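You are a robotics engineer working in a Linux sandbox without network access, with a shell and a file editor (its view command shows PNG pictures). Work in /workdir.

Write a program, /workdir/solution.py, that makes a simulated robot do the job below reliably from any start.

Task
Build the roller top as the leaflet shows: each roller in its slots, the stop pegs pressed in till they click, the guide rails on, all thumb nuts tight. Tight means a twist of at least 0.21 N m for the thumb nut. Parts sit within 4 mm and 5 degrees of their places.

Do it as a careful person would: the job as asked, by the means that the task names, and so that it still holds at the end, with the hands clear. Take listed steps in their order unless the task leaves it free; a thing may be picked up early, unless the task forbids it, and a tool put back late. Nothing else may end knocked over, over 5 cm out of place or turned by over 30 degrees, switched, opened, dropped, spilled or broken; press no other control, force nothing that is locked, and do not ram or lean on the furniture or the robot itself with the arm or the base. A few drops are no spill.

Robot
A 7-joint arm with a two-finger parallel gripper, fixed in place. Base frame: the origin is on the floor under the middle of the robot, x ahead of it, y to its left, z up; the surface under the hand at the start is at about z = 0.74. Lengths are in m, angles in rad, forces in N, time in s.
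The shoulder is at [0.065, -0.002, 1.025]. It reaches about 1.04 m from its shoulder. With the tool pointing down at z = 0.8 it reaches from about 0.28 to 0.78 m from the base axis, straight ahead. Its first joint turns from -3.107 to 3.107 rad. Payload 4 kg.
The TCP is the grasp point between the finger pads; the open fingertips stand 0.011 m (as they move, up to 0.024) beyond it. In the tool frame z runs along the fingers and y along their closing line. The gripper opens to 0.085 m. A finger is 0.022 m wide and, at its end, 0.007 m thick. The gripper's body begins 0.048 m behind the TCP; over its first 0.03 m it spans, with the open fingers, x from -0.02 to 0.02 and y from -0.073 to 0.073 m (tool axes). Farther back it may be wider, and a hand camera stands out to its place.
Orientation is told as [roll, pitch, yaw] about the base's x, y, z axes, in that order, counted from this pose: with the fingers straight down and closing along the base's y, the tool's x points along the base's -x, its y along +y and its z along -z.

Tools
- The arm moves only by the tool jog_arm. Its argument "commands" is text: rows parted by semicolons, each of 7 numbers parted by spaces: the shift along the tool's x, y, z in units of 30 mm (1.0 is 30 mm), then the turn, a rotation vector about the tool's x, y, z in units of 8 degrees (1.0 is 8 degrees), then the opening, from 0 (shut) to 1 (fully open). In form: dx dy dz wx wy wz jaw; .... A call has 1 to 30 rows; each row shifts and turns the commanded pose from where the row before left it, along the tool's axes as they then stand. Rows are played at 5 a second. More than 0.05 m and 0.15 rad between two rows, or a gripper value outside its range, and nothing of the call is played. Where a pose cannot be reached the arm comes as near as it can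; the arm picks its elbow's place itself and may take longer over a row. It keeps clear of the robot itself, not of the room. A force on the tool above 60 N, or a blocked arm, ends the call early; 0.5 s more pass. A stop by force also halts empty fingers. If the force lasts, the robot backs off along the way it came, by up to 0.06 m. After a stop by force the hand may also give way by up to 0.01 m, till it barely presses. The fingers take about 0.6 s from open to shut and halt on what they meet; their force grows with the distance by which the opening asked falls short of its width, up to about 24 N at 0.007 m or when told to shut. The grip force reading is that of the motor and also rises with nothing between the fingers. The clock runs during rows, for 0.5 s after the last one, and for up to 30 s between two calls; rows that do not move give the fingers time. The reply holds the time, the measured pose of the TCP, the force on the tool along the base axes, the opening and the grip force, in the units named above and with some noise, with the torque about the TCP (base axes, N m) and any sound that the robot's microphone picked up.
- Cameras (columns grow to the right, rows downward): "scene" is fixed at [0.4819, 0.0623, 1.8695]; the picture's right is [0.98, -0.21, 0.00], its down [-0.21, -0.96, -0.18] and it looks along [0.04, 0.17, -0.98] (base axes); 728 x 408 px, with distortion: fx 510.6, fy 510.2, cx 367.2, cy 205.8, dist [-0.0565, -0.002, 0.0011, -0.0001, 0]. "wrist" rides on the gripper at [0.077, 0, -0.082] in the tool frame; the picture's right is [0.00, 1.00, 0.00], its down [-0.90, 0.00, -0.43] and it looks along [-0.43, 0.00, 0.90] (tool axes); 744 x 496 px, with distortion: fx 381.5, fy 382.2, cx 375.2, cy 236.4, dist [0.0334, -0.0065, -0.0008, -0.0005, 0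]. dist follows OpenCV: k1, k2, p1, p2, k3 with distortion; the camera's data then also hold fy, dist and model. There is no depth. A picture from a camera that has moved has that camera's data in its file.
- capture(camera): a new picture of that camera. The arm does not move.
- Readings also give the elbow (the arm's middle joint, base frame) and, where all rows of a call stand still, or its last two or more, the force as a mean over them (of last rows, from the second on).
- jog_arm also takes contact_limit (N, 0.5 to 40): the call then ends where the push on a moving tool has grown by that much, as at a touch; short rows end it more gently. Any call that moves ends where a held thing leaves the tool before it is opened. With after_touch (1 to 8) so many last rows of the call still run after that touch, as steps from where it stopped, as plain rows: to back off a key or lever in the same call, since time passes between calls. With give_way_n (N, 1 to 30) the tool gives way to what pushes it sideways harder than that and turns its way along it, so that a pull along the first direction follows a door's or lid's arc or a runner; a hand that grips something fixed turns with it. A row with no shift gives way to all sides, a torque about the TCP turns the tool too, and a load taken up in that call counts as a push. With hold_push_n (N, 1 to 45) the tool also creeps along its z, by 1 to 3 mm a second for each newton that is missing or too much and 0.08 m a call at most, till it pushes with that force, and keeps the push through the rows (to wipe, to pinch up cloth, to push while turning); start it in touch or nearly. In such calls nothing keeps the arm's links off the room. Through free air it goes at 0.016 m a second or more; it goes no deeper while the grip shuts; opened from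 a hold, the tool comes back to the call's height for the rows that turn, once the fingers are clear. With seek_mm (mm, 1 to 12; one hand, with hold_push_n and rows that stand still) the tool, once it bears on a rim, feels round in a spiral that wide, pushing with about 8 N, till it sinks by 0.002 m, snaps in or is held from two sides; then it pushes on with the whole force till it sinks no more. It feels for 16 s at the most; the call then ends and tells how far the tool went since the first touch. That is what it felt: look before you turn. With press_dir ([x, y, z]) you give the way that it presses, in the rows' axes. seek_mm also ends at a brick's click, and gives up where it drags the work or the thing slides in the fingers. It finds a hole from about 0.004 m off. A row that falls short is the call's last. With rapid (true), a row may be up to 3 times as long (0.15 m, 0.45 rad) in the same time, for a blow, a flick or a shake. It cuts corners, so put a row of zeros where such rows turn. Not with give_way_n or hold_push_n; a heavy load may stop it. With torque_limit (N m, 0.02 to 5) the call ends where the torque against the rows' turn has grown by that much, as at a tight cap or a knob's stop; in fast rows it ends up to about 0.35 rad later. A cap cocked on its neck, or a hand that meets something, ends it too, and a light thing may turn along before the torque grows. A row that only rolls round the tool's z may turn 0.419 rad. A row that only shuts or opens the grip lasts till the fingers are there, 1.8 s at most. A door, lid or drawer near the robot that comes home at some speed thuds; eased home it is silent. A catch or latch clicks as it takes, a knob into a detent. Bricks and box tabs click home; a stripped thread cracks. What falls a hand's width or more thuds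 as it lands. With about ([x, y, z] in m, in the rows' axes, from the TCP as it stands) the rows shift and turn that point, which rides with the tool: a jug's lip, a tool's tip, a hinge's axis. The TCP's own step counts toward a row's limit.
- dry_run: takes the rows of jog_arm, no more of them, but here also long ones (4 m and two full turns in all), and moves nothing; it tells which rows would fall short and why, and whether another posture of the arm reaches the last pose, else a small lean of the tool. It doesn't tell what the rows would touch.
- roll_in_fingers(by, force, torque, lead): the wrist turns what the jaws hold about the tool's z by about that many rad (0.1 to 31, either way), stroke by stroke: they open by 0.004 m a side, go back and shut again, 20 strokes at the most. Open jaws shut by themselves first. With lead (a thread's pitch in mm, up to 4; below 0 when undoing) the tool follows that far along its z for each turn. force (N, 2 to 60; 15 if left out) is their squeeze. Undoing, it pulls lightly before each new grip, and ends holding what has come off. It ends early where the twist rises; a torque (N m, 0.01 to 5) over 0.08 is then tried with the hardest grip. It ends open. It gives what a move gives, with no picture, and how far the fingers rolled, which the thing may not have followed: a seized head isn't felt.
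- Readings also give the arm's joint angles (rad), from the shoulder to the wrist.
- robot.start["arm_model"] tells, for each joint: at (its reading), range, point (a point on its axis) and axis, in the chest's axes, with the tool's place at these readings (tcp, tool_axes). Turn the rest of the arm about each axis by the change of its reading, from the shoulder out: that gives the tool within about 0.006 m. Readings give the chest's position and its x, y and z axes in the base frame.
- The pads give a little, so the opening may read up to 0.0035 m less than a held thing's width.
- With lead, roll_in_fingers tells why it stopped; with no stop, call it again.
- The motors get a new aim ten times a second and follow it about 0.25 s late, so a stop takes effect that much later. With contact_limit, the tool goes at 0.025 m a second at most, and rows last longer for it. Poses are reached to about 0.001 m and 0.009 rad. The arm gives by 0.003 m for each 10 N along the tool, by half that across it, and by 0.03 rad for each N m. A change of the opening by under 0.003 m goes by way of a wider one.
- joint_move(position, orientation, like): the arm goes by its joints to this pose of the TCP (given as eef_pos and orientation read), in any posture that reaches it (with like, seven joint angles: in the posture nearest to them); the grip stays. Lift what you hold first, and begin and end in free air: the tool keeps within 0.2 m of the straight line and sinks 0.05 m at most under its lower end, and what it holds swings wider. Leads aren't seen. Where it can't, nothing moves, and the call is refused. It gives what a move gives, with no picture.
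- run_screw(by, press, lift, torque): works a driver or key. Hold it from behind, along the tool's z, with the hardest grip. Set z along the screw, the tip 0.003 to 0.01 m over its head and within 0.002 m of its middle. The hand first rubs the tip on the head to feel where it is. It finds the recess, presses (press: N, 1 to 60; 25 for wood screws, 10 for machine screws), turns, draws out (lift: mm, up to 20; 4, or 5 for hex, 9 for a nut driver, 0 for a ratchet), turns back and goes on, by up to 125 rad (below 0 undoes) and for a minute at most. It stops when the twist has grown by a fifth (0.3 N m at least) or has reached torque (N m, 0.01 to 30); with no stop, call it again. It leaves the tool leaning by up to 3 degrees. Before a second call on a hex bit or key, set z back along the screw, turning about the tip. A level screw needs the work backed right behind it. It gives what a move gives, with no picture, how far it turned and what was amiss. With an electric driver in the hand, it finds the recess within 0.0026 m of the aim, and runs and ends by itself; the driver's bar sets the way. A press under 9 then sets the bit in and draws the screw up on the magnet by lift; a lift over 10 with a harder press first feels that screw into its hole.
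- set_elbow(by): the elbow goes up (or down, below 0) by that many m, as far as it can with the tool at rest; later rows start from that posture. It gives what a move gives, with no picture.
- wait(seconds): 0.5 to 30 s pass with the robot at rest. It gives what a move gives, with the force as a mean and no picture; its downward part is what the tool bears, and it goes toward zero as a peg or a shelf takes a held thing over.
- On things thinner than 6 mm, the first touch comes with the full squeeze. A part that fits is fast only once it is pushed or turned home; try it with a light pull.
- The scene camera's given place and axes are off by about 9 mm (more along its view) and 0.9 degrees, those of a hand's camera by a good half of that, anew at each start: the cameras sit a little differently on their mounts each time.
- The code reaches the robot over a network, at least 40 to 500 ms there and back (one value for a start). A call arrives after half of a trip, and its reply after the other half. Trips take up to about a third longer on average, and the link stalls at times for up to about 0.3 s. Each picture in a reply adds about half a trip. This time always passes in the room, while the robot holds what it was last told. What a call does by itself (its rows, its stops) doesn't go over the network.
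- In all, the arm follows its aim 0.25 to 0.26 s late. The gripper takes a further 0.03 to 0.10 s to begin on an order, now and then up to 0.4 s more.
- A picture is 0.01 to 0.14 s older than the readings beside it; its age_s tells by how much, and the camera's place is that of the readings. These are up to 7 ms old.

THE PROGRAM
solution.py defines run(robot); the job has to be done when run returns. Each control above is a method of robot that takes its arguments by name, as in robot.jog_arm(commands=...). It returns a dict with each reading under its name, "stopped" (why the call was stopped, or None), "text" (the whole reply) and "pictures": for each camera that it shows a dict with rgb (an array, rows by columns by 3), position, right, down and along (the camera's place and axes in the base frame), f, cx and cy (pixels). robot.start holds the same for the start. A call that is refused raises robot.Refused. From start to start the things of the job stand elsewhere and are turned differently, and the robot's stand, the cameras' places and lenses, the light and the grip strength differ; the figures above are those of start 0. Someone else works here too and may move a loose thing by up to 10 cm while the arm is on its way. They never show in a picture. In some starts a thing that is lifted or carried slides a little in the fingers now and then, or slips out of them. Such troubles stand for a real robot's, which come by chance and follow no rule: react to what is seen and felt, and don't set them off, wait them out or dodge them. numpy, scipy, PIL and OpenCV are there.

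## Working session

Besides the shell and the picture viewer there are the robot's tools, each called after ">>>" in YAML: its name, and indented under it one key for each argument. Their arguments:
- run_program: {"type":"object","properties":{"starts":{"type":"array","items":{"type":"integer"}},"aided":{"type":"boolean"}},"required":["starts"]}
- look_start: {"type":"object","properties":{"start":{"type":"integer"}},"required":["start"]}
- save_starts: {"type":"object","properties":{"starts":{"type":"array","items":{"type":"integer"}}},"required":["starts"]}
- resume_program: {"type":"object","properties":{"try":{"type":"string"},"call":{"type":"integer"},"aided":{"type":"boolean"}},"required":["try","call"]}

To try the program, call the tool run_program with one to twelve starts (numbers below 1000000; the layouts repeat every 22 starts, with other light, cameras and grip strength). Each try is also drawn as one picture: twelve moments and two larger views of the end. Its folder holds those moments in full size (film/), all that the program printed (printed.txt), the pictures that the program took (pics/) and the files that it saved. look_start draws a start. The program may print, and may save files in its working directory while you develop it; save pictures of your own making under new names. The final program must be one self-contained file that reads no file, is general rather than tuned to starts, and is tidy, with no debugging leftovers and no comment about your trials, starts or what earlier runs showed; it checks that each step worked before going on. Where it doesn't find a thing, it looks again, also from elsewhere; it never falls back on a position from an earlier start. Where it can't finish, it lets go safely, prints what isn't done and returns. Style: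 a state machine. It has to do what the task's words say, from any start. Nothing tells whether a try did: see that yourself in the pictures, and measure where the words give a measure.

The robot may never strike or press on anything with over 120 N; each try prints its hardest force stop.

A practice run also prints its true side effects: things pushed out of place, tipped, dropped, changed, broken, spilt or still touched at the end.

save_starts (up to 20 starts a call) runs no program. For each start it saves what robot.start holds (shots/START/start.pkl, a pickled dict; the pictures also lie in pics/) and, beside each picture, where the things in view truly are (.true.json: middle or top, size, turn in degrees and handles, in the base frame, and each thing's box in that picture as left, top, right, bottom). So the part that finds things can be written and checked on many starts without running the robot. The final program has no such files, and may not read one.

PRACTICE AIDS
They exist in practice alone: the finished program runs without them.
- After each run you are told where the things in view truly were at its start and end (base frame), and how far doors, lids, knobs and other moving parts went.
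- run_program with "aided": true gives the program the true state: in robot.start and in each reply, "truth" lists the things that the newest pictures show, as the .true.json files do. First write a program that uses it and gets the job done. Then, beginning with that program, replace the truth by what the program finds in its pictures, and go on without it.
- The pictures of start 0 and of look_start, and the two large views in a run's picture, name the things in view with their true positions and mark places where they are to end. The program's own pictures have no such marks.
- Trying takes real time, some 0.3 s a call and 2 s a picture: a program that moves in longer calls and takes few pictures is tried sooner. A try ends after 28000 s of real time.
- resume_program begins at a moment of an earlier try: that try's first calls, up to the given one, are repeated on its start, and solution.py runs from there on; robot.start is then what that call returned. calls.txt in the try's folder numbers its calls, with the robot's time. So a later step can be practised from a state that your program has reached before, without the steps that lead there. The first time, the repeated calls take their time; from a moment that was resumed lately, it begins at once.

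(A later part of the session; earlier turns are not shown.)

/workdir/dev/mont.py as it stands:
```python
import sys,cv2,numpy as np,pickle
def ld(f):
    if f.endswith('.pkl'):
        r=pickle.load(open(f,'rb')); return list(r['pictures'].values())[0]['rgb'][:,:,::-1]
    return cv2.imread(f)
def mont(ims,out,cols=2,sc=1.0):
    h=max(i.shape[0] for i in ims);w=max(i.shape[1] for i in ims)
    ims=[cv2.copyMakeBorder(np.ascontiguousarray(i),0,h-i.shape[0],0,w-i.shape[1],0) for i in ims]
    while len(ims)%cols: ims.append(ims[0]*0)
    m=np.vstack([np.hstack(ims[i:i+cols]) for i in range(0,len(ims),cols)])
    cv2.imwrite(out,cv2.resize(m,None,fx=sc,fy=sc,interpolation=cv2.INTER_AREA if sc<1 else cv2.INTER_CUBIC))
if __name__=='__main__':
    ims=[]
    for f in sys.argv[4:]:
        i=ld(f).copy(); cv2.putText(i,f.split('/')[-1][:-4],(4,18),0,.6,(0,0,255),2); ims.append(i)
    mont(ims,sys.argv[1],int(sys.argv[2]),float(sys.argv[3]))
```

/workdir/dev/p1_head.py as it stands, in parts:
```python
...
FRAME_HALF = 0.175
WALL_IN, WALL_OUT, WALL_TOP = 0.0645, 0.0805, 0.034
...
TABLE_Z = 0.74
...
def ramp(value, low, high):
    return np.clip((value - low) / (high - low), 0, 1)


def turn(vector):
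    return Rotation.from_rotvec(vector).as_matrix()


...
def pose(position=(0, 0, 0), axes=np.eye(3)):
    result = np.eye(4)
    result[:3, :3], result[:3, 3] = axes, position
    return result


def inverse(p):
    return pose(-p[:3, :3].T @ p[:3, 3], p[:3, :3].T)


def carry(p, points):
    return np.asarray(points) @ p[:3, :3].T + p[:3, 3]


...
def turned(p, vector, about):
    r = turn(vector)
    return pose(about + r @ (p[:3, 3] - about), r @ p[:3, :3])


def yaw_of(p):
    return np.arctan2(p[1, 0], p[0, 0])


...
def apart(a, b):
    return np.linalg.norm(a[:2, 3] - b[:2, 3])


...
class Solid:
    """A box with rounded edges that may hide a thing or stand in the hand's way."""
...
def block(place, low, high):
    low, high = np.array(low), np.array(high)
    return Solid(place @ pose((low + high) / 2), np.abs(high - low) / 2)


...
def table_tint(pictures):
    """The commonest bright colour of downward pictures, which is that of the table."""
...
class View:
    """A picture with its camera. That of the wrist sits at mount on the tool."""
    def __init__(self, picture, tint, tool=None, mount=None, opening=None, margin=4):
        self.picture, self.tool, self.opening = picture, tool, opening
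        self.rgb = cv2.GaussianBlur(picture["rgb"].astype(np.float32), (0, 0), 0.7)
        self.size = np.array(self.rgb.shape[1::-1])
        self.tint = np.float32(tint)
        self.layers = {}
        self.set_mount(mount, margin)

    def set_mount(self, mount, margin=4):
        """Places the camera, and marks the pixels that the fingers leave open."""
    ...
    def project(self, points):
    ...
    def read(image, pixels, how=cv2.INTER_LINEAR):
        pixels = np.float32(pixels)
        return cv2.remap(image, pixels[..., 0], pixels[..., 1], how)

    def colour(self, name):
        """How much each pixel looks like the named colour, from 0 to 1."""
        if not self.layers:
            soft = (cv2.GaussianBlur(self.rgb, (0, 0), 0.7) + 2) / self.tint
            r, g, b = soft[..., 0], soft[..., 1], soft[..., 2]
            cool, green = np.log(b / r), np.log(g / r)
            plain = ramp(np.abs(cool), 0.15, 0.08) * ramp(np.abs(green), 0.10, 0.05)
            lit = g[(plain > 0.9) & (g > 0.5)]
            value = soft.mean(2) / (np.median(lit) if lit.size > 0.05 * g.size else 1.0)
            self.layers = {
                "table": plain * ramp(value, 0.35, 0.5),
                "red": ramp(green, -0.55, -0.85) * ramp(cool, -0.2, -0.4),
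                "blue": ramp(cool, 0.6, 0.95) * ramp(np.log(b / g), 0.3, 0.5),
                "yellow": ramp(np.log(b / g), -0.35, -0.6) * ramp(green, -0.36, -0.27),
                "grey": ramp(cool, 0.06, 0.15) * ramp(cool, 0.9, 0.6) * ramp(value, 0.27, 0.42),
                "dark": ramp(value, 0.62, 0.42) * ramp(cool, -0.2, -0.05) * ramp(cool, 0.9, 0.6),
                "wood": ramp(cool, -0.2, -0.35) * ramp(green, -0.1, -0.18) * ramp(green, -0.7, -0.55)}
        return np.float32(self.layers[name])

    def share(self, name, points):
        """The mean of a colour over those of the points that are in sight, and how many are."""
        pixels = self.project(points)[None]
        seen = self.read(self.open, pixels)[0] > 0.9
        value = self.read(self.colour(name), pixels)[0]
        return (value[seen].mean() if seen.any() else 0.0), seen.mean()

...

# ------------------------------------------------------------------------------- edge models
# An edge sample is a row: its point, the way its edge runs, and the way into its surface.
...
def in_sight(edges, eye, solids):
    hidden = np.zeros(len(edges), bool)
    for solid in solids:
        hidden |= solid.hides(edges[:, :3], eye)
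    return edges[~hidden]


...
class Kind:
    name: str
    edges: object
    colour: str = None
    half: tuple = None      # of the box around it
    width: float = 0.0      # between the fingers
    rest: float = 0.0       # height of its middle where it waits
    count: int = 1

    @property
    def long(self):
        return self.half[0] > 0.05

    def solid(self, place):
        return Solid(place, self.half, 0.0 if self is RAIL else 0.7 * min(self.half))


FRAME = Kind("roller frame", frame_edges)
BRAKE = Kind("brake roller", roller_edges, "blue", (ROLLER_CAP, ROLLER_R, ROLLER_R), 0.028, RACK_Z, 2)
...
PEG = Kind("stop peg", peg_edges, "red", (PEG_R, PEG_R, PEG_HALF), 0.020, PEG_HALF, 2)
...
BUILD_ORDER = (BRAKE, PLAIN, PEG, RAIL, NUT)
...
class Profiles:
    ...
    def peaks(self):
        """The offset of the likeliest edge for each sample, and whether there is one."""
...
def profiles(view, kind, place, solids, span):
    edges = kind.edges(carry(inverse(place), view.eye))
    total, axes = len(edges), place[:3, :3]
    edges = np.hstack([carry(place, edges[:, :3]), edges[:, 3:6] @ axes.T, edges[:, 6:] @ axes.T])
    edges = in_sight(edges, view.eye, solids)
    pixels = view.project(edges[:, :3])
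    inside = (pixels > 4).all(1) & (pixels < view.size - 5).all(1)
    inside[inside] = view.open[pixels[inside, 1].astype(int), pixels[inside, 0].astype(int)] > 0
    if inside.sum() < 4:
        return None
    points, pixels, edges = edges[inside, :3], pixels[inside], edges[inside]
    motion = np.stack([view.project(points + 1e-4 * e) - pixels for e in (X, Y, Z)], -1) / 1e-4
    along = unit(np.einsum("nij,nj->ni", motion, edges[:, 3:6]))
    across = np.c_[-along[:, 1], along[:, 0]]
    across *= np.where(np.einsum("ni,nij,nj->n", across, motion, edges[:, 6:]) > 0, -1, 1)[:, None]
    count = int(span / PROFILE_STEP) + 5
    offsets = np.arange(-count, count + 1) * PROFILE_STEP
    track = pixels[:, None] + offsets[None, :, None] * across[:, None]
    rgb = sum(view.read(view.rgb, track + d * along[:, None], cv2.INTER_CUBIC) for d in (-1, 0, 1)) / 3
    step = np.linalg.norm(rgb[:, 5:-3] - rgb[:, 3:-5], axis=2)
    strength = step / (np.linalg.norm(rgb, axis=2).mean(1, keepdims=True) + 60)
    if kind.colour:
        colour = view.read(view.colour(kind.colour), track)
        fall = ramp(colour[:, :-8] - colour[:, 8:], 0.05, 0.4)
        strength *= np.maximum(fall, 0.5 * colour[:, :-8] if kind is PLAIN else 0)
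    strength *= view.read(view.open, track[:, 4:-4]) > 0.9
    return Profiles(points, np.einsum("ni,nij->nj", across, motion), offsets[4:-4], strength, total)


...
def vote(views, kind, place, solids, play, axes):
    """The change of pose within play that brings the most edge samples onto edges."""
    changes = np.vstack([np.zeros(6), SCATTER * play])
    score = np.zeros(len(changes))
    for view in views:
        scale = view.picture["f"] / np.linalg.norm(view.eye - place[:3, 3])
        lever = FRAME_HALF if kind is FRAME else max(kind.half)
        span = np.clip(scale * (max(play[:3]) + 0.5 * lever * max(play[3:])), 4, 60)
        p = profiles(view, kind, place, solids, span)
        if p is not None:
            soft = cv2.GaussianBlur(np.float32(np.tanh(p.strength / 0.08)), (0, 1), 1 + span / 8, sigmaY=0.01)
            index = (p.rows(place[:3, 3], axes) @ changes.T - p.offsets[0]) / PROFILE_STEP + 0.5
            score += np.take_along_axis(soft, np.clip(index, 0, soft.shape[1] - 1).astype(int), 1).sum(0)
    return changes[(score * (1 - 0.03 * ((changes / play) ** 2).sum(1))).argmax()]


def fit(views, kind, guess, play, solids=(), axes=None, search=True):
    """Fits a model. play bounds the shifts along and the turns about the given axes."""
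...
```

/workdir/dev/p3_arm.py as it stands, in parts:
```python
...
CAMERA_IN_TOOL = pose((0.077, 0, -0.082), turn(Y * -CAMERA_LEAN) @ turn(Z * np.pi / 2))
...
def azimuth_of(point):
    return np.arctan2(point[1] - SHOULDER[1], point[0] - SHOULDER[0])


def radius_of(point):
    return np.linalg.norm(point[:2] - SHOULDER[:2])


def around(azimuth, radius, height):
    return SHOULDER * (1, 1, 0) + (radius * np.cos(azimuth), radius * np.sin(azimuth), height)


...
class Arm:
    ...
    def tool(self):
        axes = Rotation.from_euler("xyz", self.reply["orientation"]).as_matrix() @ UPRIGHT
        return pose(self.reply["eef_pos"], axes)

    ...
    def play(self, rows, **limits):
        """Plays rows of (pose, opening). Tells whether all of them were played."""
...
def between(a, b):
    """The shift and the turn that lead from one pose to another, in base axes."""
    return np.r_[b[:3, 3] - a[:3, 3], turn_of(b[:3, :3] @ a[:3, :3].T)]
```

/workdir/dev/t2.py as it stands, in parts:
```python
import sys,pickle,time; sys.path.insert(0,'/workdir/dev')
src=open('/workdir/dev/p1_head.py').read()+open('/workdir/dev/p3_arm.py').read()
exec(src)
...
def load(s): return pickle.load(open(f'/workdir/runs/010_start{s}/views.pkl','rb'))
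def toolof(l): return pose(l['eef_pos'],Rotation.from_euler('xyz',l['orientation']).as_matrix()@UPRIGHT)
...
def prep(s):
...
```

View /workdir/dev/v/a.png

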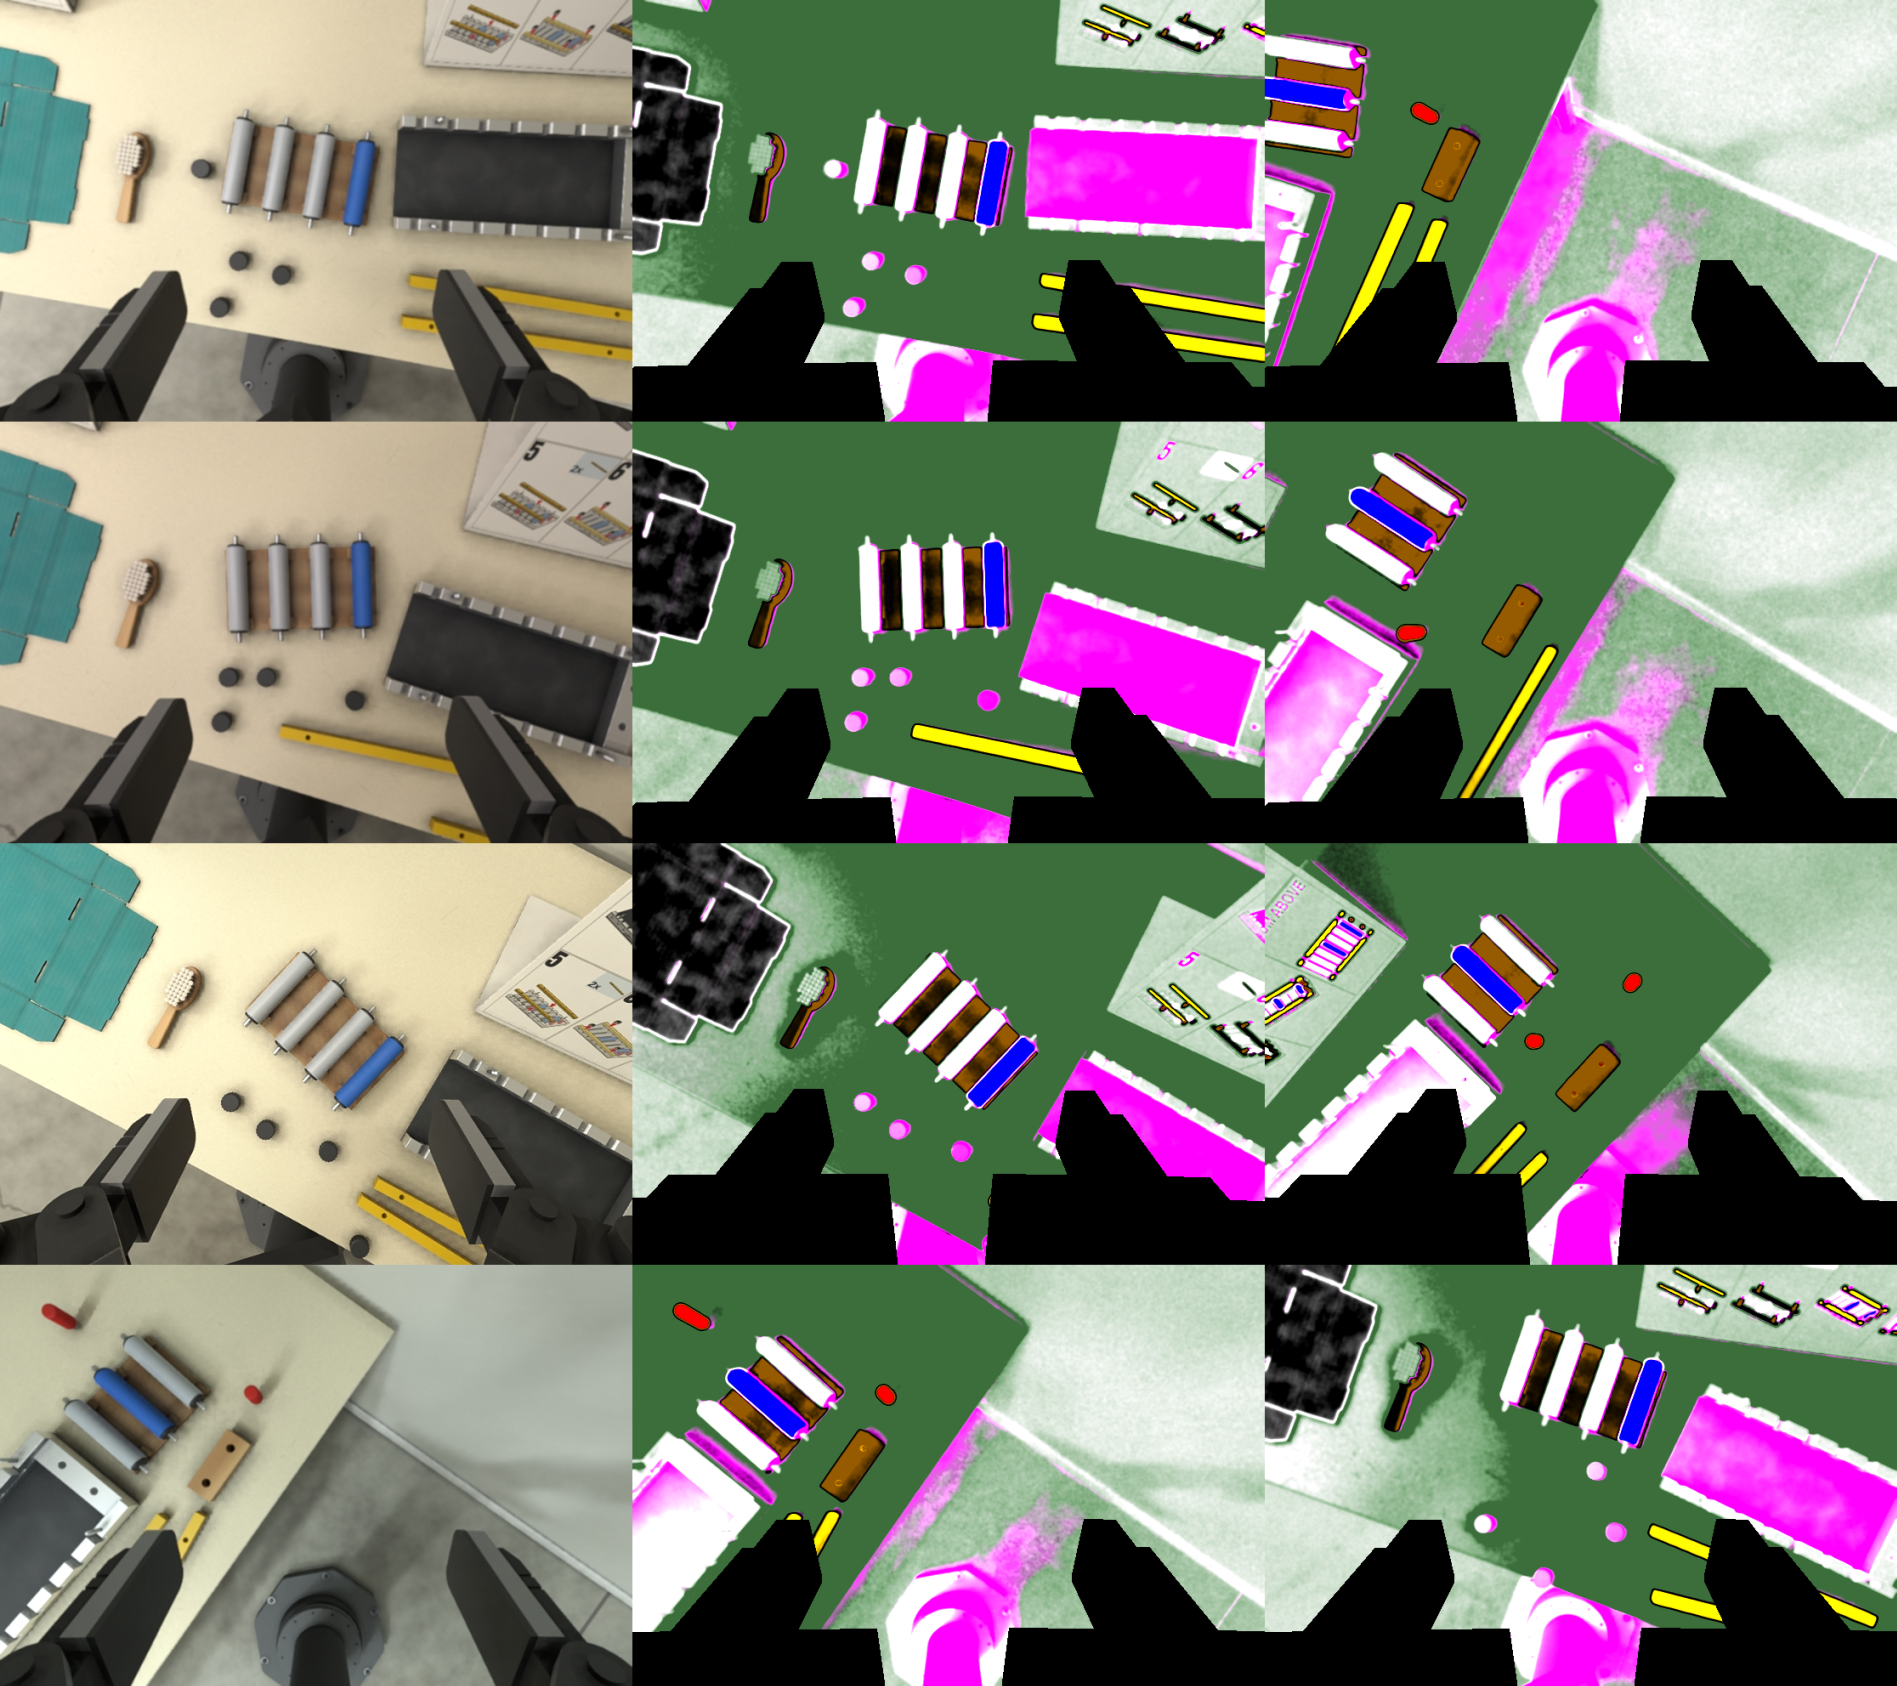

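```bash
cd /workdir; python3 - <<'E'
s=open('dev/p1_head.py').read()
old=s[s.index('            self.layers = {\n'):s.index('        return np.float32(self.layers[name])')]
new='''            table = plain * ramp(value, 0.35, 0.5)
            red = ramp(green, -0.55, -0.85) * ramp(cool, -0.2, -0.4)
            yellow = ramp(np.log(b / g), -0.35, -0.6) * ramp(green, -0.36, -0.27)
            grey = ramp(cool, 0.06, 0.15) * ramp(cool, 0.9, 0.6)
            self.layers = {
                "table": table, "thing": 1 - table, "red": red, "yellow": yellow,
                "blue": ramp(cool, 0.6, 0.95) * ramp(np.log(b / g), 0.3, 0.5),
                "grey": grey * ramp(value, 0.27, 0.42),
                "paper": grey * ramp(value, 0.5, 0.7),
                "dark": ramp(value, 0.62, 0.42) * ramp(cool, -0.2, -0.05) * ramp(cool, 0.9, 0.6),
                "wood": ramp(cool, -0.15, -0.28) * ramp(green, -0.1, -0.18) * (1 - red) * (1 - yellow)}
'''
s=s.replace(old,new)
old=s[s.index('    def share(self'):s.index('# ------------------------------------------------------------------------------- edge models')]
new='''
def share(views, colour, points, solids=()):
    """The mean of a colour over the points, wherever they are in sight."""
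    total, count = 0.0, 0
    for view in views:
        visible = in_sight(points, view.eye, solids)
        if len(visible):
            pixels = view.project(visible)[None]
            seen = view.read(view.open, pixels) > 0.9
            total, count = total + view.read(view.colour(colour), pixels)[seen].sum(), count + seen.sum()
    return total / max(count, 1)


def from_above(views, colour, centre, radius, step):
    """A map of a colour on the level plane through centre, from -0.5 to 0.5 (0: unseen), and its points."""
    ticks = np.arange(-radius, radius, step)
    grid = centre + ticks[None, :, None] * X + ticks[:, None, None] * Y
    total = count = np.zeros(grid.shape[:2], np.float32)
    for view in views:
        pixels = view.project(grid)
        seen = view.read(view.open, pixels) > 0.9
        total, count = total + (view.read(view.colour(colour), pixels) - 0.5) * seen, count + seen
    return total / np.maximum(count, 1), grid


'''
s=s.replace(old,new)
s=s.replace('FRAME = Kind("roller frame", frame_edges)','FRAME = Kind("roller frame", frame_edges, "thing", (FRAME_HALF, WALL_OUT, WALL_TOP))')
s=s.replace("    if kind.colour:\n","    if kind is not FRAME:\n").replace("        lever = FRAME_HALF if kind is FRAME else max(kind.half)\n","").replace("0.5 * lever * max(play[3:])","0.5 * max(kind.half) * max(play[3:])")
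s=s.replace("    colour: str = None\n    half: tuple = None      #","    colour: str\n    half: tuple             #")
open('dev/p1_head.py','w').write(s)
E
cat > dev/p2_find.py <<'E'


# ----------------------------------------------------------------------------------- finding

MAP_STEP = 0.003
LEAFLET_HALF, LEAFLET_LEAN = (0.21, 0.15), np.radians(30)
CLUTTER_TOP = 0.024


@dataclass(eq=False)
class Part:
    kind: Kind
    place: np.ndarray

    @property
    def solid(self):
        return self.kind.solid(self.place)


def matches(image, grid, stencil, size, yaws, spacing):
    """Yields the poses at which a stencil, given as (inside, outside) of u and v, suits the map best."""
    ticks = MAP_STEP * np.arange(-int(size / MAP_STEP), int(size / MAP_STEP) + 1)
    x, y = np.meshgrid(ticks, ticks)
    best, best_yaw = np.full(image.shape, -1, np.float32), np.zeros(image.shape)
    for yaw in yaws:
        inside, outside = stencil(x * np.cos(yaw) + y * np.sin(yaw), y * np.cos(yaw) - x * np.sin(yaw))
        kernel = np.float32(inside / inside.sum() - outside / outside.sum())
        score = cv2.filter2D(image, -1, kernel, borderType=cv2.BORDER_CONSTANT)
        best_yaw[score > best] = yaw
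        best = np.maximum(best, score)
    while best.max() > 0.25:
        at = np.unravel_index(best.argmax(), best.shape)
        place = pose(grid[at], turn(Z * best_yaw[at]))
        yield best[at], place
        best[(np.abs(carry(inverse(place), grid)[..., :2]) < spacing).all(-1)] = -1


def candidates(views, kind, centre, radius, height):
    """Yields the places, best first, where something has the outline and colour of the kind."""
    length, width = kind.half[:2]
    rounding = 0.0 if kind.long else width

    def stencil(u, v):
        gap = Solid(pose(), (length, width, 1.0), rounding).distance(np.stack([u, v, 0 * u], -1))
        return gap < -0.001, (gap > 0.003) & (gap < 0.012)

    image, grid = from_above(views, kind.colour, np.r_[centre[:2], height], radius + length, MAP_STEP)
    yaws = np.linspace(0, np.pi, int(np.clip(3.5 * length / width, 36, 72)), endpoint=False) if kind.long else [0.0]
    return matches(image, grid, stencil, np.hypot(length, width) + 0.012, yaws, (length + 0.012, width + 0.012))


def find_frame(views, centre, radius, solids=()):
    for _, place in itertools.islice(candidates(views, FRAME, centre, radius, TABLE_Z + 0.015), 4):
        place[2, 3] = TABLE_Z
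        fits = [fit(views, FRAME, turned(place, Z * half_turn, place[:3, 3]), (0.02, 0.02, 0.006, 0, 0, 0.08), solids)
                for half_turn in (0, np.pi)]
        best = max(fits, key=lambda f: f.support)
        LOG.append([(round(f.support, 2), f.found) for f in fits])
        if best.support > 0.55 and best.found > 80:
            return best.place
    return None


def find_leaflet(views, frame):
    """The leaflet leans back from its lower edge, which parts the table from its paper."""
    def stencil(u, v):
        inside = (np.abs(u) < LEAFLET_HALF[0] - 0.01) & (v > 0) & (v < 0.03)
        return inside, 1.0 * (np.abs(u) < LEAFLET_HALF[0]) * (v < 0) * (v > -0.012) + \
            1.0 * (np.abs(np.abs(u) - LEAFLET_HALF[0] - 0.035) < 0.025) * (v > 0) * (v < 0.03)

    image, grid = from_above(views, "paper", frame[:3, 3], 0.55, MAP_STEP)
    yaws = azimuth_of(frame[:3, 3]) - np.pi / 2 + np.linspace(-1, 1, 50)
    for score, place in itertools.islice(matches(image, grid, stencil, 0.28, yaws, (0.3, 0.03)), 6):
        if score > 0.4 and apart(place, frame) < 0.36 and radius_of(place[:3, 3]) > radius_of(frame[:3, 3]):
            leaning = place @ pose(axes=turn(X * -LEAFLET_LEAN))
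            return [block(leaning, (-LEAFLET_HALF[0], 0, 0), (LEAFLET_HALF[0], 0.08, 2 * LEAFLET_HALF[1]))]
    return []


class Clutter:
    """The wooden things on the table, as something that low fingers have to keep away from."""

    def __init__(self, views, centre):
        image, grid = from_above(views, "wood", np.r_[centre[:2], TABLE_Z + 0.015], 0.7, MAP_STEP)
        wood = cv2.morphologyEx(np.uint8(image > 0), cv2.MORPH_OPEN, np.ones((3, 3), np.uint8))
        self.gaps = MAP_STEP * (cv2.distanceTransform(1 - wood, cv2.DIST_L2, 3) -
                                cv2.distanceTransform(wood, cv2.DIST_L2, 3))
        self.corner = grid[0, 0, :2]

    def distance(self, points):
        i, j = np.moveaxis(np.clip((points[..., :2] - self.corner) / MAP_STEP + 0.5, 0, len(self.gaps) - 1), -1, 0)
        return np.maximum(self.gaps[j.astype(int), i.astype(int)], points[..., 2] - TABLE_Z - CLUTTER_TOP)
LOG = []
E
cat > dev/t3.py <<'E'
exec(open('/workdir/dev/t2.py').read().split("if __name__")[0]); exec(open('/workdir/dev/p2_find.py').read())
np.set_printoptions(precision=3)
for s in S:
    V,m,F,T=prep(s); vs=[V[k] for k in ('s0','s1','s2')]
    for v in vs: v.set_mount(CAMERA_IN_TOOL,12)
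    t=time.time(); LOG.clear(); f=find_frame(vs[1:2],around(azimuth_of(vs[1].eye),.55,0),.4); print(s,'frame',LOG,None if f is None else np.round(between(F,f)*1e3,1),round(time.time()-t,1))
    for v in vs: v.set_mount(m)
    t=time.time(); L=find_leaflet(vs,F); lt=[t for t in T if t['name']=='leaflet']
    print('  leaflet',[(carry(l.place,(0,-.04,0)),round(np.degrees(yaw_of(l.place)))) for l in L],[(t['centre'],t['yaw']) for t in lt],round(time.time()-t,1))
    for kind in BUILD_ORDER:
        t=time.time(); out=[]
        for sc,p in itertools.islice(candidates(vs,kind,F[:3,3],.62,TABLE_Z+kind.rest+(.007 if kind is PEG else 0)),kind.count+3):
            p[2,3]=TABLE_Z+kind.rest
            r=fit(vs,kind,p,(.012 if kind.long else .008,.008,.002,0,0,.06*kind.long),L)
            d=min(np.linalg.norm(np.array(u['centre'])-r.place[:3,3]) for u in T if u['name']==kind.name)
            out.append('%.2f/%.2f/%d/%s'%(sc,r.support,r.found,'%.1f'%(d*1e3) if d<.02 else 'XX'))
        print('  ',kind.name[:5],' '.join(out),round(time.time()-t,1))
E
python3 dev/t3.py
```

```text
44 frame [[(np.float64(0.59), 265), (np.float64(0.82), 366)]] [-3.2  4.1  6.1  2.8 -4.1  3.5] 1.7
  leaflet [(array([0.821, 0.479, 0.869]), -39)] [] 1.3
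   brake 0.96/0.84/155/0.8 0.89/0.89/135/1.4 0.32/0.51/35/XX 0.30/0.34/46/XX 0.28/0.22/41/XX 1.3
   plain 0.94/0.91/147/1.2 0.92/0.83/95/1.3 0.92/0.89/153/0.8 0.87/0.87/105/1.4 0.86/0.76/142/0.3 0.71/0.46/73/XX 0.55/0.19/15/XX 0.54/0.29/54/XX 1.7
   stop  0.96/1.00/60/0.6 0.81/1.00/120/3.0 0.33/0.00/0/XX 0.31/0.00/0/XX 0.30/0.00/0/XX 0.6
   guide 1.00/0.59/201/0.9 0.90/0.74/299/0.8 0.44/0.22/52/XX 0.44/0.30/115/XX 0.43/0.34/153/XX 3.6
   thumb 0.99/1.00/48/0.7 0.97/0.94/45/0.8 0.96/0.90/43/1.2 0.79/0.90/43/1.5 0.47/0.25/24/XX 0.44/0.31/15/XX 0.40/0.27/17/XX 0.6
45 frame [[(np.float64(0.67), 294), (np.float64(0.87), 382)]] [ 0.5 -0.5 -0.4  1.7 -2.3  1.1] 1.3
  leaflet [(array([ 0.635, -0.643,  0.869]), -132)] [] 1.3
   brake 0.96/0.88/164/1.0 0.94/0.86/160/1.8 0.31/0.30/56/XX 0.29/0.22/41/XX 0.29/0.22/40/XX 1.3
   plain 0.94/0.97/181/0.3 0.93/0.78/145/1.0 0.92/0.92/170/1.6 0.89/0.76/141/2.1 0.88/0.83/124/1.3 0.62/0.38/75/XX 0.54/0.37/35/XX 0.53/0.24/53/XX 1.8
   stop  0.94/1.00/60/0.9 0.78/0.99/119/2.0 0.29/0.00/0/XX 0.29/0.00/0/XX 0.28/0.00/0/XX 0.4
   guide 0.98/0.81/236/0.8 0.95/0.66/153/1.1 0.44/0.33/87/XX 0.44/0.20/53/XX 0.43/0.19/55/XX 3.1
   thumb 0.98/1.00/48/0.9 0.97/1.00/48/0.3 0.73/0.95/91/1.6 0.65/0.91/87/2.5 0.44/0.29/28/XX 0.40/0.22/8/XX 0.39/0.29/14/XX 0.6
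46 frame [[(np.float64(0.62), 267), (np.float64(0.87), 367)]] [ 0.8  3.4  1.4  3.3 -1.4  1.4] 1.3
  leaflet [(array([0.675, 0.462, 0.87 ]), -44)] [] 1.5
   brake 0.95/0.88/163/0.8 0.94/0.88/134/1.3 0.30/0.33/40/XX 0.30/0.31/57/XX 0.29/0.23/42/XX 1.5
   plain 0.95/0.96/176/0.8 0.91/0.93/172/0.9 0.91/0.93/154/1.4 0.88/0.85/148/1.6 0.82/0.75/89/0.8 0.68/0.36/69/XX 0.51/0.27/25/XX 0.51/0.33/74/XX 1.7
   stop  0.83/1.00/120/1.5 0.82/1.00/120/1.4 0.29/0.00/0/XX 0.28/0.00/0/XX 0.28/0.00/0/XX 0.5
   guide 0.98/0.63/156/0.5 0.78/0.99/160/1.5 0.44/0.20/43/XX 0.44/0.17/52/XX 0.42/0.27/78/XX 3.3
   thumb 0.99/0.85/41/0.7 0.97/1.00/48/0.5 0.97/0.96/46/0.8 0.65/0.00/0/XX 0.48/0.00/0/XX 0.46/0.38/36/XX 0.44/0.43/31/XX 0.5
47 frame [[(np.float64(0.62), 239), (np.float64(0.86), 333)]] [-4.3  1.8  9.9 -5.3 -5.2  1.7] 1.3
  leaflet [(array([0.784, 0.444, 0.869]), -41)] [([0.803, 0.452, 0.873], -41.0)] 1.4
   brake 0.97/0.87/162/1.0 0.94/0.88/162/0.8 0.31/0.33/61/XX 0.29/0.23/42/XX 0.28/0.32/51/XX 1.5
   plain 0.94/0.91/172/0.7 0.93/0.93/170/0.9 0.92/0.82/152/0.7 0.91/0.81/95/0.4 0.89/0.75/117/0.9 0.69/0.40/89/XX 0.56/0.36/80/XX 0.51/0.45/101/XX 1.8
   stop  0.94/1.00/60/1.4 0.92/0.98/118/1.4 0.31/0.00/0/XX 0.29/0.00/0/XX 0.28/0.00/0/XX 0.4
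   guide 0.99/0.92/228/1.3 0.88/0.81/213/1.5 0.44/0.27/84/XX 0.42/0.36/84/XX 0.42/0.29/94/XX 3.1
   thumb 0.99/0.94/45/0.7 0.98/1.00/48/0.5 0.93/0.90/62/1.0 0.88/0.99/71/1.2 0.58/0.54/20/XX 0.57/0.33/24/XX 0.49/0.18/11/XX 0.6
48 frame [[(np.float64(0.62), 261), (np.float64(0.89), 380)]] [-2.8 -2.3 -8.1  1.4 -3.3  1.4] 1.3
  leaflet [(array([0.708, 0.482, 0.87 ]), -45)] [] 1.4
   brake 0.98/0.88/164/0.5 0.97/0.89/164/1.3 0.30/0.31/50/XX 0.29/0.22/41/XX 0.29/0.29/54/XX 1.4
   plain 0.97/0.97/180/0.3 0.95/0.95/178/0.7 0.94/0.85/157/0.6 0.93/0.91/168/1.1 0.90/0.67/125/0.9 0.61/0.44/81/XX 0.54/0.24/44/XX 0.51/0.27/52/XX 1.7
   stop  0.99/1.00/60/0.5 0.91/1.00/60/0.6 0.30/0.00/0/XX 0.29/0.00/0/XX 0.29/0.00/0/XX 0.5
   guide 0.98/0.86/233/0.6 0.77/0.84/150/0.8 0.45/0.31/80/XX 0.42/0.33/87/XX 0.35/0.26/52/XX 3.2
   thumb 0.97/0.94/68/1.0 0.95/0.90/62/0.7 0.75/0.93/89/0.6 0.72/0.90/77/0.9 0.47/0.00/0/XX 0.46/0.00/0/XX 0.45/0.28/32/XX 0.6
49 frame [[(np.float64(0.7), 261), (np.float64(0.9), 336)]] [ 0.7 -2.9 -5.5  0.9 -2.9 -1.9] 1.1
  leaflet [(array([0.715, 0.431, 0.87 ]), -51)] [] 1.4
   brake 0.96/0.83/131/1.2 0.96/0.90/166/0.4 0.30/0.23/43/XX 0.30/0.33/61/XX 0.29/0.26/40/XX 1.3
   plain 0.96/0.90/166/0.7 0.94/0.91/167/0.6 0.94/0.87/124/0.6 0.91/0.87/101/0.9 0.59/0.40/110/XX 0.57/0.55/28/0.8 0.54/0.59/73/XX 0.50/0.29/40/XX 1.7
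   stop  0.88/1.00/120/1.8 0.82/1.00/120/1.7 0.30/0.00/0/XX 0.29/0.00/0/XX 0.28/0.00/0/XX 0.5
   guide 0.79/0.92/150/0.8 0.74/1.00/153/0.4 0.43/0.26/67/XX 0.42/0.27/75/XX 3.0
   thumb 0.99/0.96/46/0.4 0.73/0.88/67/1.0 0.63/0.62/30/0.6 0.63/0.00/0/XX 0.52/0.19/9/XX 0.51/0.48/23/XX 0.46/0.26/25/XX 0.6
50 frame [[(np.float64(0.58), 224), (np.float64(0.93), 338)]] [ 0.4 -1.4 -1.5  3.9 -2.  -1.6] 1.5
  leaflet [(array([0.742, 0.475, 0.87 ]), -51)] [] 1.5
   brake 0.96/0.91/167/0.9 0.93/0.89/165/0.6 0.31/0.31/45/XX 0.30/0.29/53/XX 0.28/0.29/39/XX 1.5
   plain 0.95/0.61/56/1.1 0.93/0.84/97/0.3 0.92/0.95/176/0.9 0.92/0.92/196/0.9 0.91/0.95/143/0.4 0.61/0.48/102/XX 0.53/0.26/20/XX 0.47/0.29/54/XX 1.7
   stop  1.00/1.00/60/0.5 0.91/1.00/120/2.2 0.28/0.00/0/XX 0.28/0.00/0/XX 0.28/0.00/0/XX 0.5
   guide 0.96/0.97/222/1.1 0.95/0.96/299/0.9 0.44/0.40/64/XX 0.43/0.31/119/XX 0.42/0.41/95/XX 3.1
   thumb 0.89/0.00/0/XX 0.87/0.95/40/1.4 0.72/0.79/38/3.1 0.45/0.30/29/XX 0.42/0.23/11/XX 0.42/0.00/0/XX 0.41/0.28/21/XX 0.5
51 frame [[(np.float64(0.72), 291), (np.float64(0.89), 377)]] [ 2.5  5.7  0.2 -1.9  3.8 -6.9] 1.4
  leaflet [(array([0.672, 0.43 , 0.869]), -43)] [] 1.3
   brake 0.96/0.89/125/0.5 0.95/0.89/164/0.8 0.31/0.30/55/XX 0.29/0.23/22/XX 0.29/0.22/41/XX 1.5
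   plain 0.95/0.98/178/0.8 0.94/0.97/181/1.1 0.93/0.90/166/0.6 0.92/0.93/173/1.0 0.88/0.82/120/3.9 0.65/0.29/49/XX 0.55/0.30/34/XX 0.53/0.41/35/XX 1.7
   stop  0.90/1.00/81/0.6 0.88/1.00/120/1.9 0.30/0.00/0/XX 0.29/0.00/0/XX 0.28/0.00/0/XX 0.5
   guide 0.80/0.98/183/0.9 0.58/0.89/94/0.5 0.39/0.33/92/XX 0.31/0.27/43/XX 0.26/0.25/41/XX 3.1
   thumb 0.99/1.00/48/0.8 0.98/1.00/48/1.6 0.98/0.94/45/1.3 0.77/0.00/0/XX 0.49/0.43/36/XX 0.47/0.50/13/XX 0.43/0.31/34/XX 0.6
57 frame [[(np.float64(0.72), 329), (np.float64(0.9), 411)]] [ 3.4 -2.1  6.3 -0.   1.7 -8.8] 1.4
  leaflet [(array([0.804, 0.537, 0.869]), -39)] [] 1.3
   brake 0.97/0.90/166/0.5 0.95/0.87/161/1.5 0.31/0.29/55/XX 0.30/0.24/44/XX 0.28/0.30/55/XX 1.4
   plain 0.96/0.94/173/0.4 0.93/0.92/169/0.7 0.93/0.93/172/1.2 0.92/0.82/116/3.2 0.91/0.93/172/1.5 0.68/0.45/82/XX 0.55/0.26/42/XX 0.54/0.32/37/XX 1.8
   stop  0.94/1.00/98/1.4 0.92/1.00/120/2.0 0.30/0.00/0/XX 0.30/0.00/0/XX 0.29/0.00/0/XX 0.4
   guide 0.99/0.66/218/0.5 0.99/0.91/463/0.6 0.45/0.25/85/XX 0.44/0.24/68/XX 0.44/0.41/187/XX 3.4
   thumb 0.99/0.95/53/0.5 0.96/1.00/48/0.7 0.83/1.00/26/1.8 0.67/0.77/74/1.1 0.45/0.29/28/XX 0.37/0.18/11/XX 0.36/0.33/16/XX 0.6
60 frame [[(np.float64(0.7), 303), (np.float64(0.91), 378)]] [-7.9  1.5 -5.6  1.6 -4.   2.8] 1.5
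  leaflet [(array([0.774, 0.429, 0.869]), -39)] [] 1.3
   brake 0.97/0.82/150/0.9 0.96/0.89/164/1.1 0.31/0.33/60/XX 0.30/0.25/47/XX 0.30/0.23/42/XX 1.6
   plain 0.95/0.86/81/0.7 0.95/0.94/175/1.2 0.94/0.93/170/1.3 0.93/0.95/175/0.7 0.93/0.75/131/0.8 0.64/0.22/54/XX 0.58/0.30/60/XX 0.58/0.43/54/XX 2.2
   stop  0.83/1.00/120/2.4 0.72/0.88/93/1.8 0.29/0.00/0/XX 0.28/0.00/0/XX 0.28/0.00/0/XX 0.5
   guide 0.92/0.94/384/0.3 0.89/0.92/191/0.6 0.43/0.40/190/XX 0.42/0.25/74/XX 0.42/0.38/83/XX 3.8
   thumb 0.98/0.92/44/0.5 0.98/1.00/48/0.7 0.97/0.98/47/0.5 0.81/0.00/0/XX 0.75/0.00/0/XX 0.55/0.19/9/XX 0.49/0.35/34/XX 0.6
64 frame [[(np.float64(0.66), 289), (np.float64(0.89), 388)]] [ 1.8  3.7 13.3 -0.3 -2.3  0.6] 1.7
  leaflet [(array([0.65 , 0.618, 0.87 ]), -32)] [] 1.3
   brake 0.96/0.90/166/0.9 0.96/0.88/162/1.1 0.32/0.33/61/XX 0.29/0.29/43/XX 0.29/0.22/41/XX 1.5
   plain 0.94/0.96/178/0.7 0.94/0.95/174/0.8 0.93/0.92/85/1.2 0.93/0.84/117/2.2 0.91/0.90/167/1.6 0.64/0.44/35/XX 0.62/0.39/87/XX 0.56/0.27/52/XX 2.2
   stop  0.84/0.97/117/1.9 0.74/0.88/106/2.1 0.32/0.00/0/XX 0.32/0.00/0/XX 0.31/0.00/0/XX 0.6
   guide 0.95/0.73/218/0.6 0.94/0.55/165/0.9 0.44/0.41/106/XX 0.44/0.20/66/XX 0.43/0.30/75/XX 3.4
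   thumb 0.99/1.00/48/0.5 0.94/0.94/45/0.6 0.72/0.70/67/0.9 0.68/0.81/39/1.3 0.46/0.00/0/XX 0.45/0.23/22/XX 0.41/0.22/21/XX 0.8
```

```bash
cd /workdir; cat > dev/t4.py <<'E'
exec(open('/workdir/dev/t2.py').read().split("if __name__")[0]); exec(open('/workdir/dev/p2_find.py').read())
np.set_printoptions(precision=1)
def ld(f): return pickle.load(open('/workdir/runs/'+f+'.pkl','rb'))
tint=table_tint([ld('003_start7/c%d'%i)['pictures']['wrist'] for i in (0,6,8)])
m=CAMERA_IN_TOOL@pose((.0016,-.003,-.006),turn((-.0038,-.0014,-.011)))
F=pose((.4799,.2835,.74),turn(Z*-.8178))
K={k.name:k for k in BUILD_ORDER}
def mk(f):
    r=ld(f); v=View(r['pictures']['wrist'],tint,toolof(r['last']),m,r['last']['opening']); v.truth=r['truth']; v.last=r['last']; return v
def tplace(t):
    return pose(t['centre'],turn(Z*np.radians(t['yaw']+90*('roller' in t['name']))))
def draw(v,kind,place,solids=(),im=None):
    if im is None:
        im=v.picture['rgb'][:,:,::-1].copy()
        cv2.drawContours(im,cv2.findContours(np.uint8(v.open==0),1,1)[0],-1,(255,255,0),1)
    p=profiles(v,kind,place,solids,2.5)
    if p is None: return im
    o,ok=p.peaks()
    for u,a,b in zip(v.project(p.points),o,ok): cv2.circle(im,tuple(np.round(u).astype(int)),2,(0,255,0) if b and abs(a)<1.1 else (0,0,255),-1)
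    return im
if __name__=='__main__':
  ims=[]
  for f in ['007_start7/r0_c','007_start7/r3_a','007_start7/r3_c','007_start7/r6_c','007_start7/r6_d','007_start7/p0_a','007_start7/p0_c','007_start7/p1_c','008_start7/g0_a','008_start7/g0_c','008_start7/g1_c','008_start7/n0_a','008_start7/n0_c','008_start7/n0_f']:
    v=mk(f); T=[t for t in v.truth if t['name'] in K]
    t=min(T,key=lambda t:np.linalg.norm(np.array(t['centre'])-v.tool[:3,3])+(.0 if t['name'][0:1] in {'r':'bp','p':'s','g':'g','n':'t'}[f.split('/')[1][0]] else 1))
    kind=K[t['name']]; P=tplace(t)
    inhand=f[-1]=='c'
    r=fit([v],kind,P,(.012,.002,.006,.02,.2,.03) if inhand else (.006,.006,.003,0,0,.04),axes=v.tool[:3,:3] if inhand else None)
    ax=v.tool[:3,:3].T; d=between(P,r.place)
    sol=[K[u['name']].solid(tplace(u)) for u in T]
    g=fit([v],FRAME,F,(.004,.004,.001,0,0,.02),sol)
    print(f[-4:],kind.name[:5],'sup %.2f %d'%(r.support,r.found),ax@d[:3]*1e3,ax@d[3:]*1e3,'sd',r.spread*1e3,'inhand',carry(inverse(v.tool),r.place[:3,3])*1e3,'| F %.2f %d'%(g.support,g.found),between(F,g.place)[[0,1,5]]*1e3,'Fz',v.last.get('mean force',[0]*3)[2])
    if f[-4:] in('r3_a','r3_c','r6_c','p1_c','g0_a','g0_c','n0_a','n0_c','n0_f'): ims.append(draw(v,FRAME,g.place,sol,draw(v,kind,r.place)))
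  mont(ims,'/workdir/dev/v/a.png',3,.9)
E
python3 dev/t4.py
```

```text
r0_c brake sup 0.90 54 [ 0.9  0.1 -0.8] [-0.   5.7  0.5] sd [ 0.2  0.1  0.3 10.   3.9  1.2] inhand [ 1.6 -0.  10.6] | F 0.78 131 [ 0.7 -0.3  0.5] Fz 0
r3_a plain sup 0.93 85 [ 0.5 -0.4  0.3] [-0.   0.  -2.4] sd [0.2 0.1 0.4 0.  0.  2.1] inhand [  0.3  -0.8 100.5] | F 0.92 106 [ 0.4 -0.1 -0.9] Fz 0.08
r3_c plain sup 0.79 48 [ 1.1 -0.2 -1.6] [ 0.  11.   7.3] sd [ 0.2  0.1  0.3 10.   3.9  1.6] inhand [-0.5 -0.  11.5] | F 0.74 124 [ 0.7 -0.4  0.5] Fz 0
r6_c plain sup 0.77 46 [ 0.9 -0.  -1.5] [-0.  13.2 -2.8] sd [ 0.2  0.1  0.3 10.   3.8  1.5] inhand [ 0.4 -0.  11.1] | F 0.80 85 [ 0.6 -0.6 -1.1] Fz 0
r6_d plain sup 0.96 86 [ 0.3 -0.2 -0.9] [-0.   0.  -1.8] sd [0.2 0.1 0.4 0.  0.  2.4] inhand [ 0.2  0.4 92.1] | F 0.77 145 [ 0.8 -1.   0.7] Fz 0.17
p0_a stop  sup 1.00 60 [-1.5 -0.1  4.2] [0. 0. 0.] sd [ 0.5  0.1  0.9  0.   0.  20. ] inhand [ -3.5  -1.3 106.4] | F 0.92 82 [ 0.7 -0.  -2.6] Fz 0.37
p0_c stop  sup 0.96 25 [0.1 0.2 1.1] [ -0.6 -55.5   0.2] sd [ 1.7  0.2  2.3  8.2 55.4 15. ] inhand [-1.2  0.  21. ] | F 0.87 92 [ 0.7 -0.1 -1.2] Fz 0
p1_c stop  sup 0.92 22 [-0.8  0.2  0.9] [  3.  -47.8   0.2] sd [ 1.7  0.2  2.3  8.5 55.3 15. ] inhand [ 0.4 -0.1 22. ] | F 0.90 63 [ 0.9 -0.  -1.6] Fz 0
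g0_a guide sup 0.63 84 [4.2 0.2 1.6] [-0.  -0.1 -8.8] sd [1.2 0.1 1.1 0.  0.  1.4] inhand [  3.7   1.4 151.4] | F 0.87 123 [0.3 0.1 1.1] Fz -0.06
g0_c guide sup 0.60 30 [-0.  -0.  -0.3] [-0.   4.5  1.1] sd [ 6.   0.2  1.5 10.  24.2  2.4] inhand [ 0.6  0.2 19.5] | F 0.88 51 [-0.1 -0.1  1.3] Fz 0
g1_c guide sup 0.58 39 [0.7 0.  0.5] [-0.1  9.6 -2.9] sd [ 0.2  0.2  2.1 10.  19.9  2.1] inhand [-42.1   0.1  20.3] | F 0.76 26 [ 0.4 -0.2 -2.1] Fz -1.59
n0_a thumb sup 0.67 32 [ 0.9 -0.  -0.7] [ 0. -0. -0.] sd [ 0.4  0.5  1.1  0.   0.  20. ] inhand [-0.2 -0.  95.9] | F 0.73 8 [ 1.5 -1.9 -1. ] Fz -0.12
n0_c thumb sup 0.94 29 [-6.9  0.   7.2] [-0.4 93.5 -0.2] sd [ 0.6  0.2  0.7  9.9 42.  15. ] inhand [-7.3  0.  22.8] | F 1.00 6 [ 0.7 -0.9  1.9] Fz 0
n0_f thumb sup 0.52 25 [ 0.5  0.2 -0.1] [-0.  0.  0.] sd [ 0.6  0.5  1.1  0.   0.  20. ] inhand [ 0.4  1.1 78.6] | F 0.98 45 [ 0.5 -0.   0.9] Fz 0.75
```

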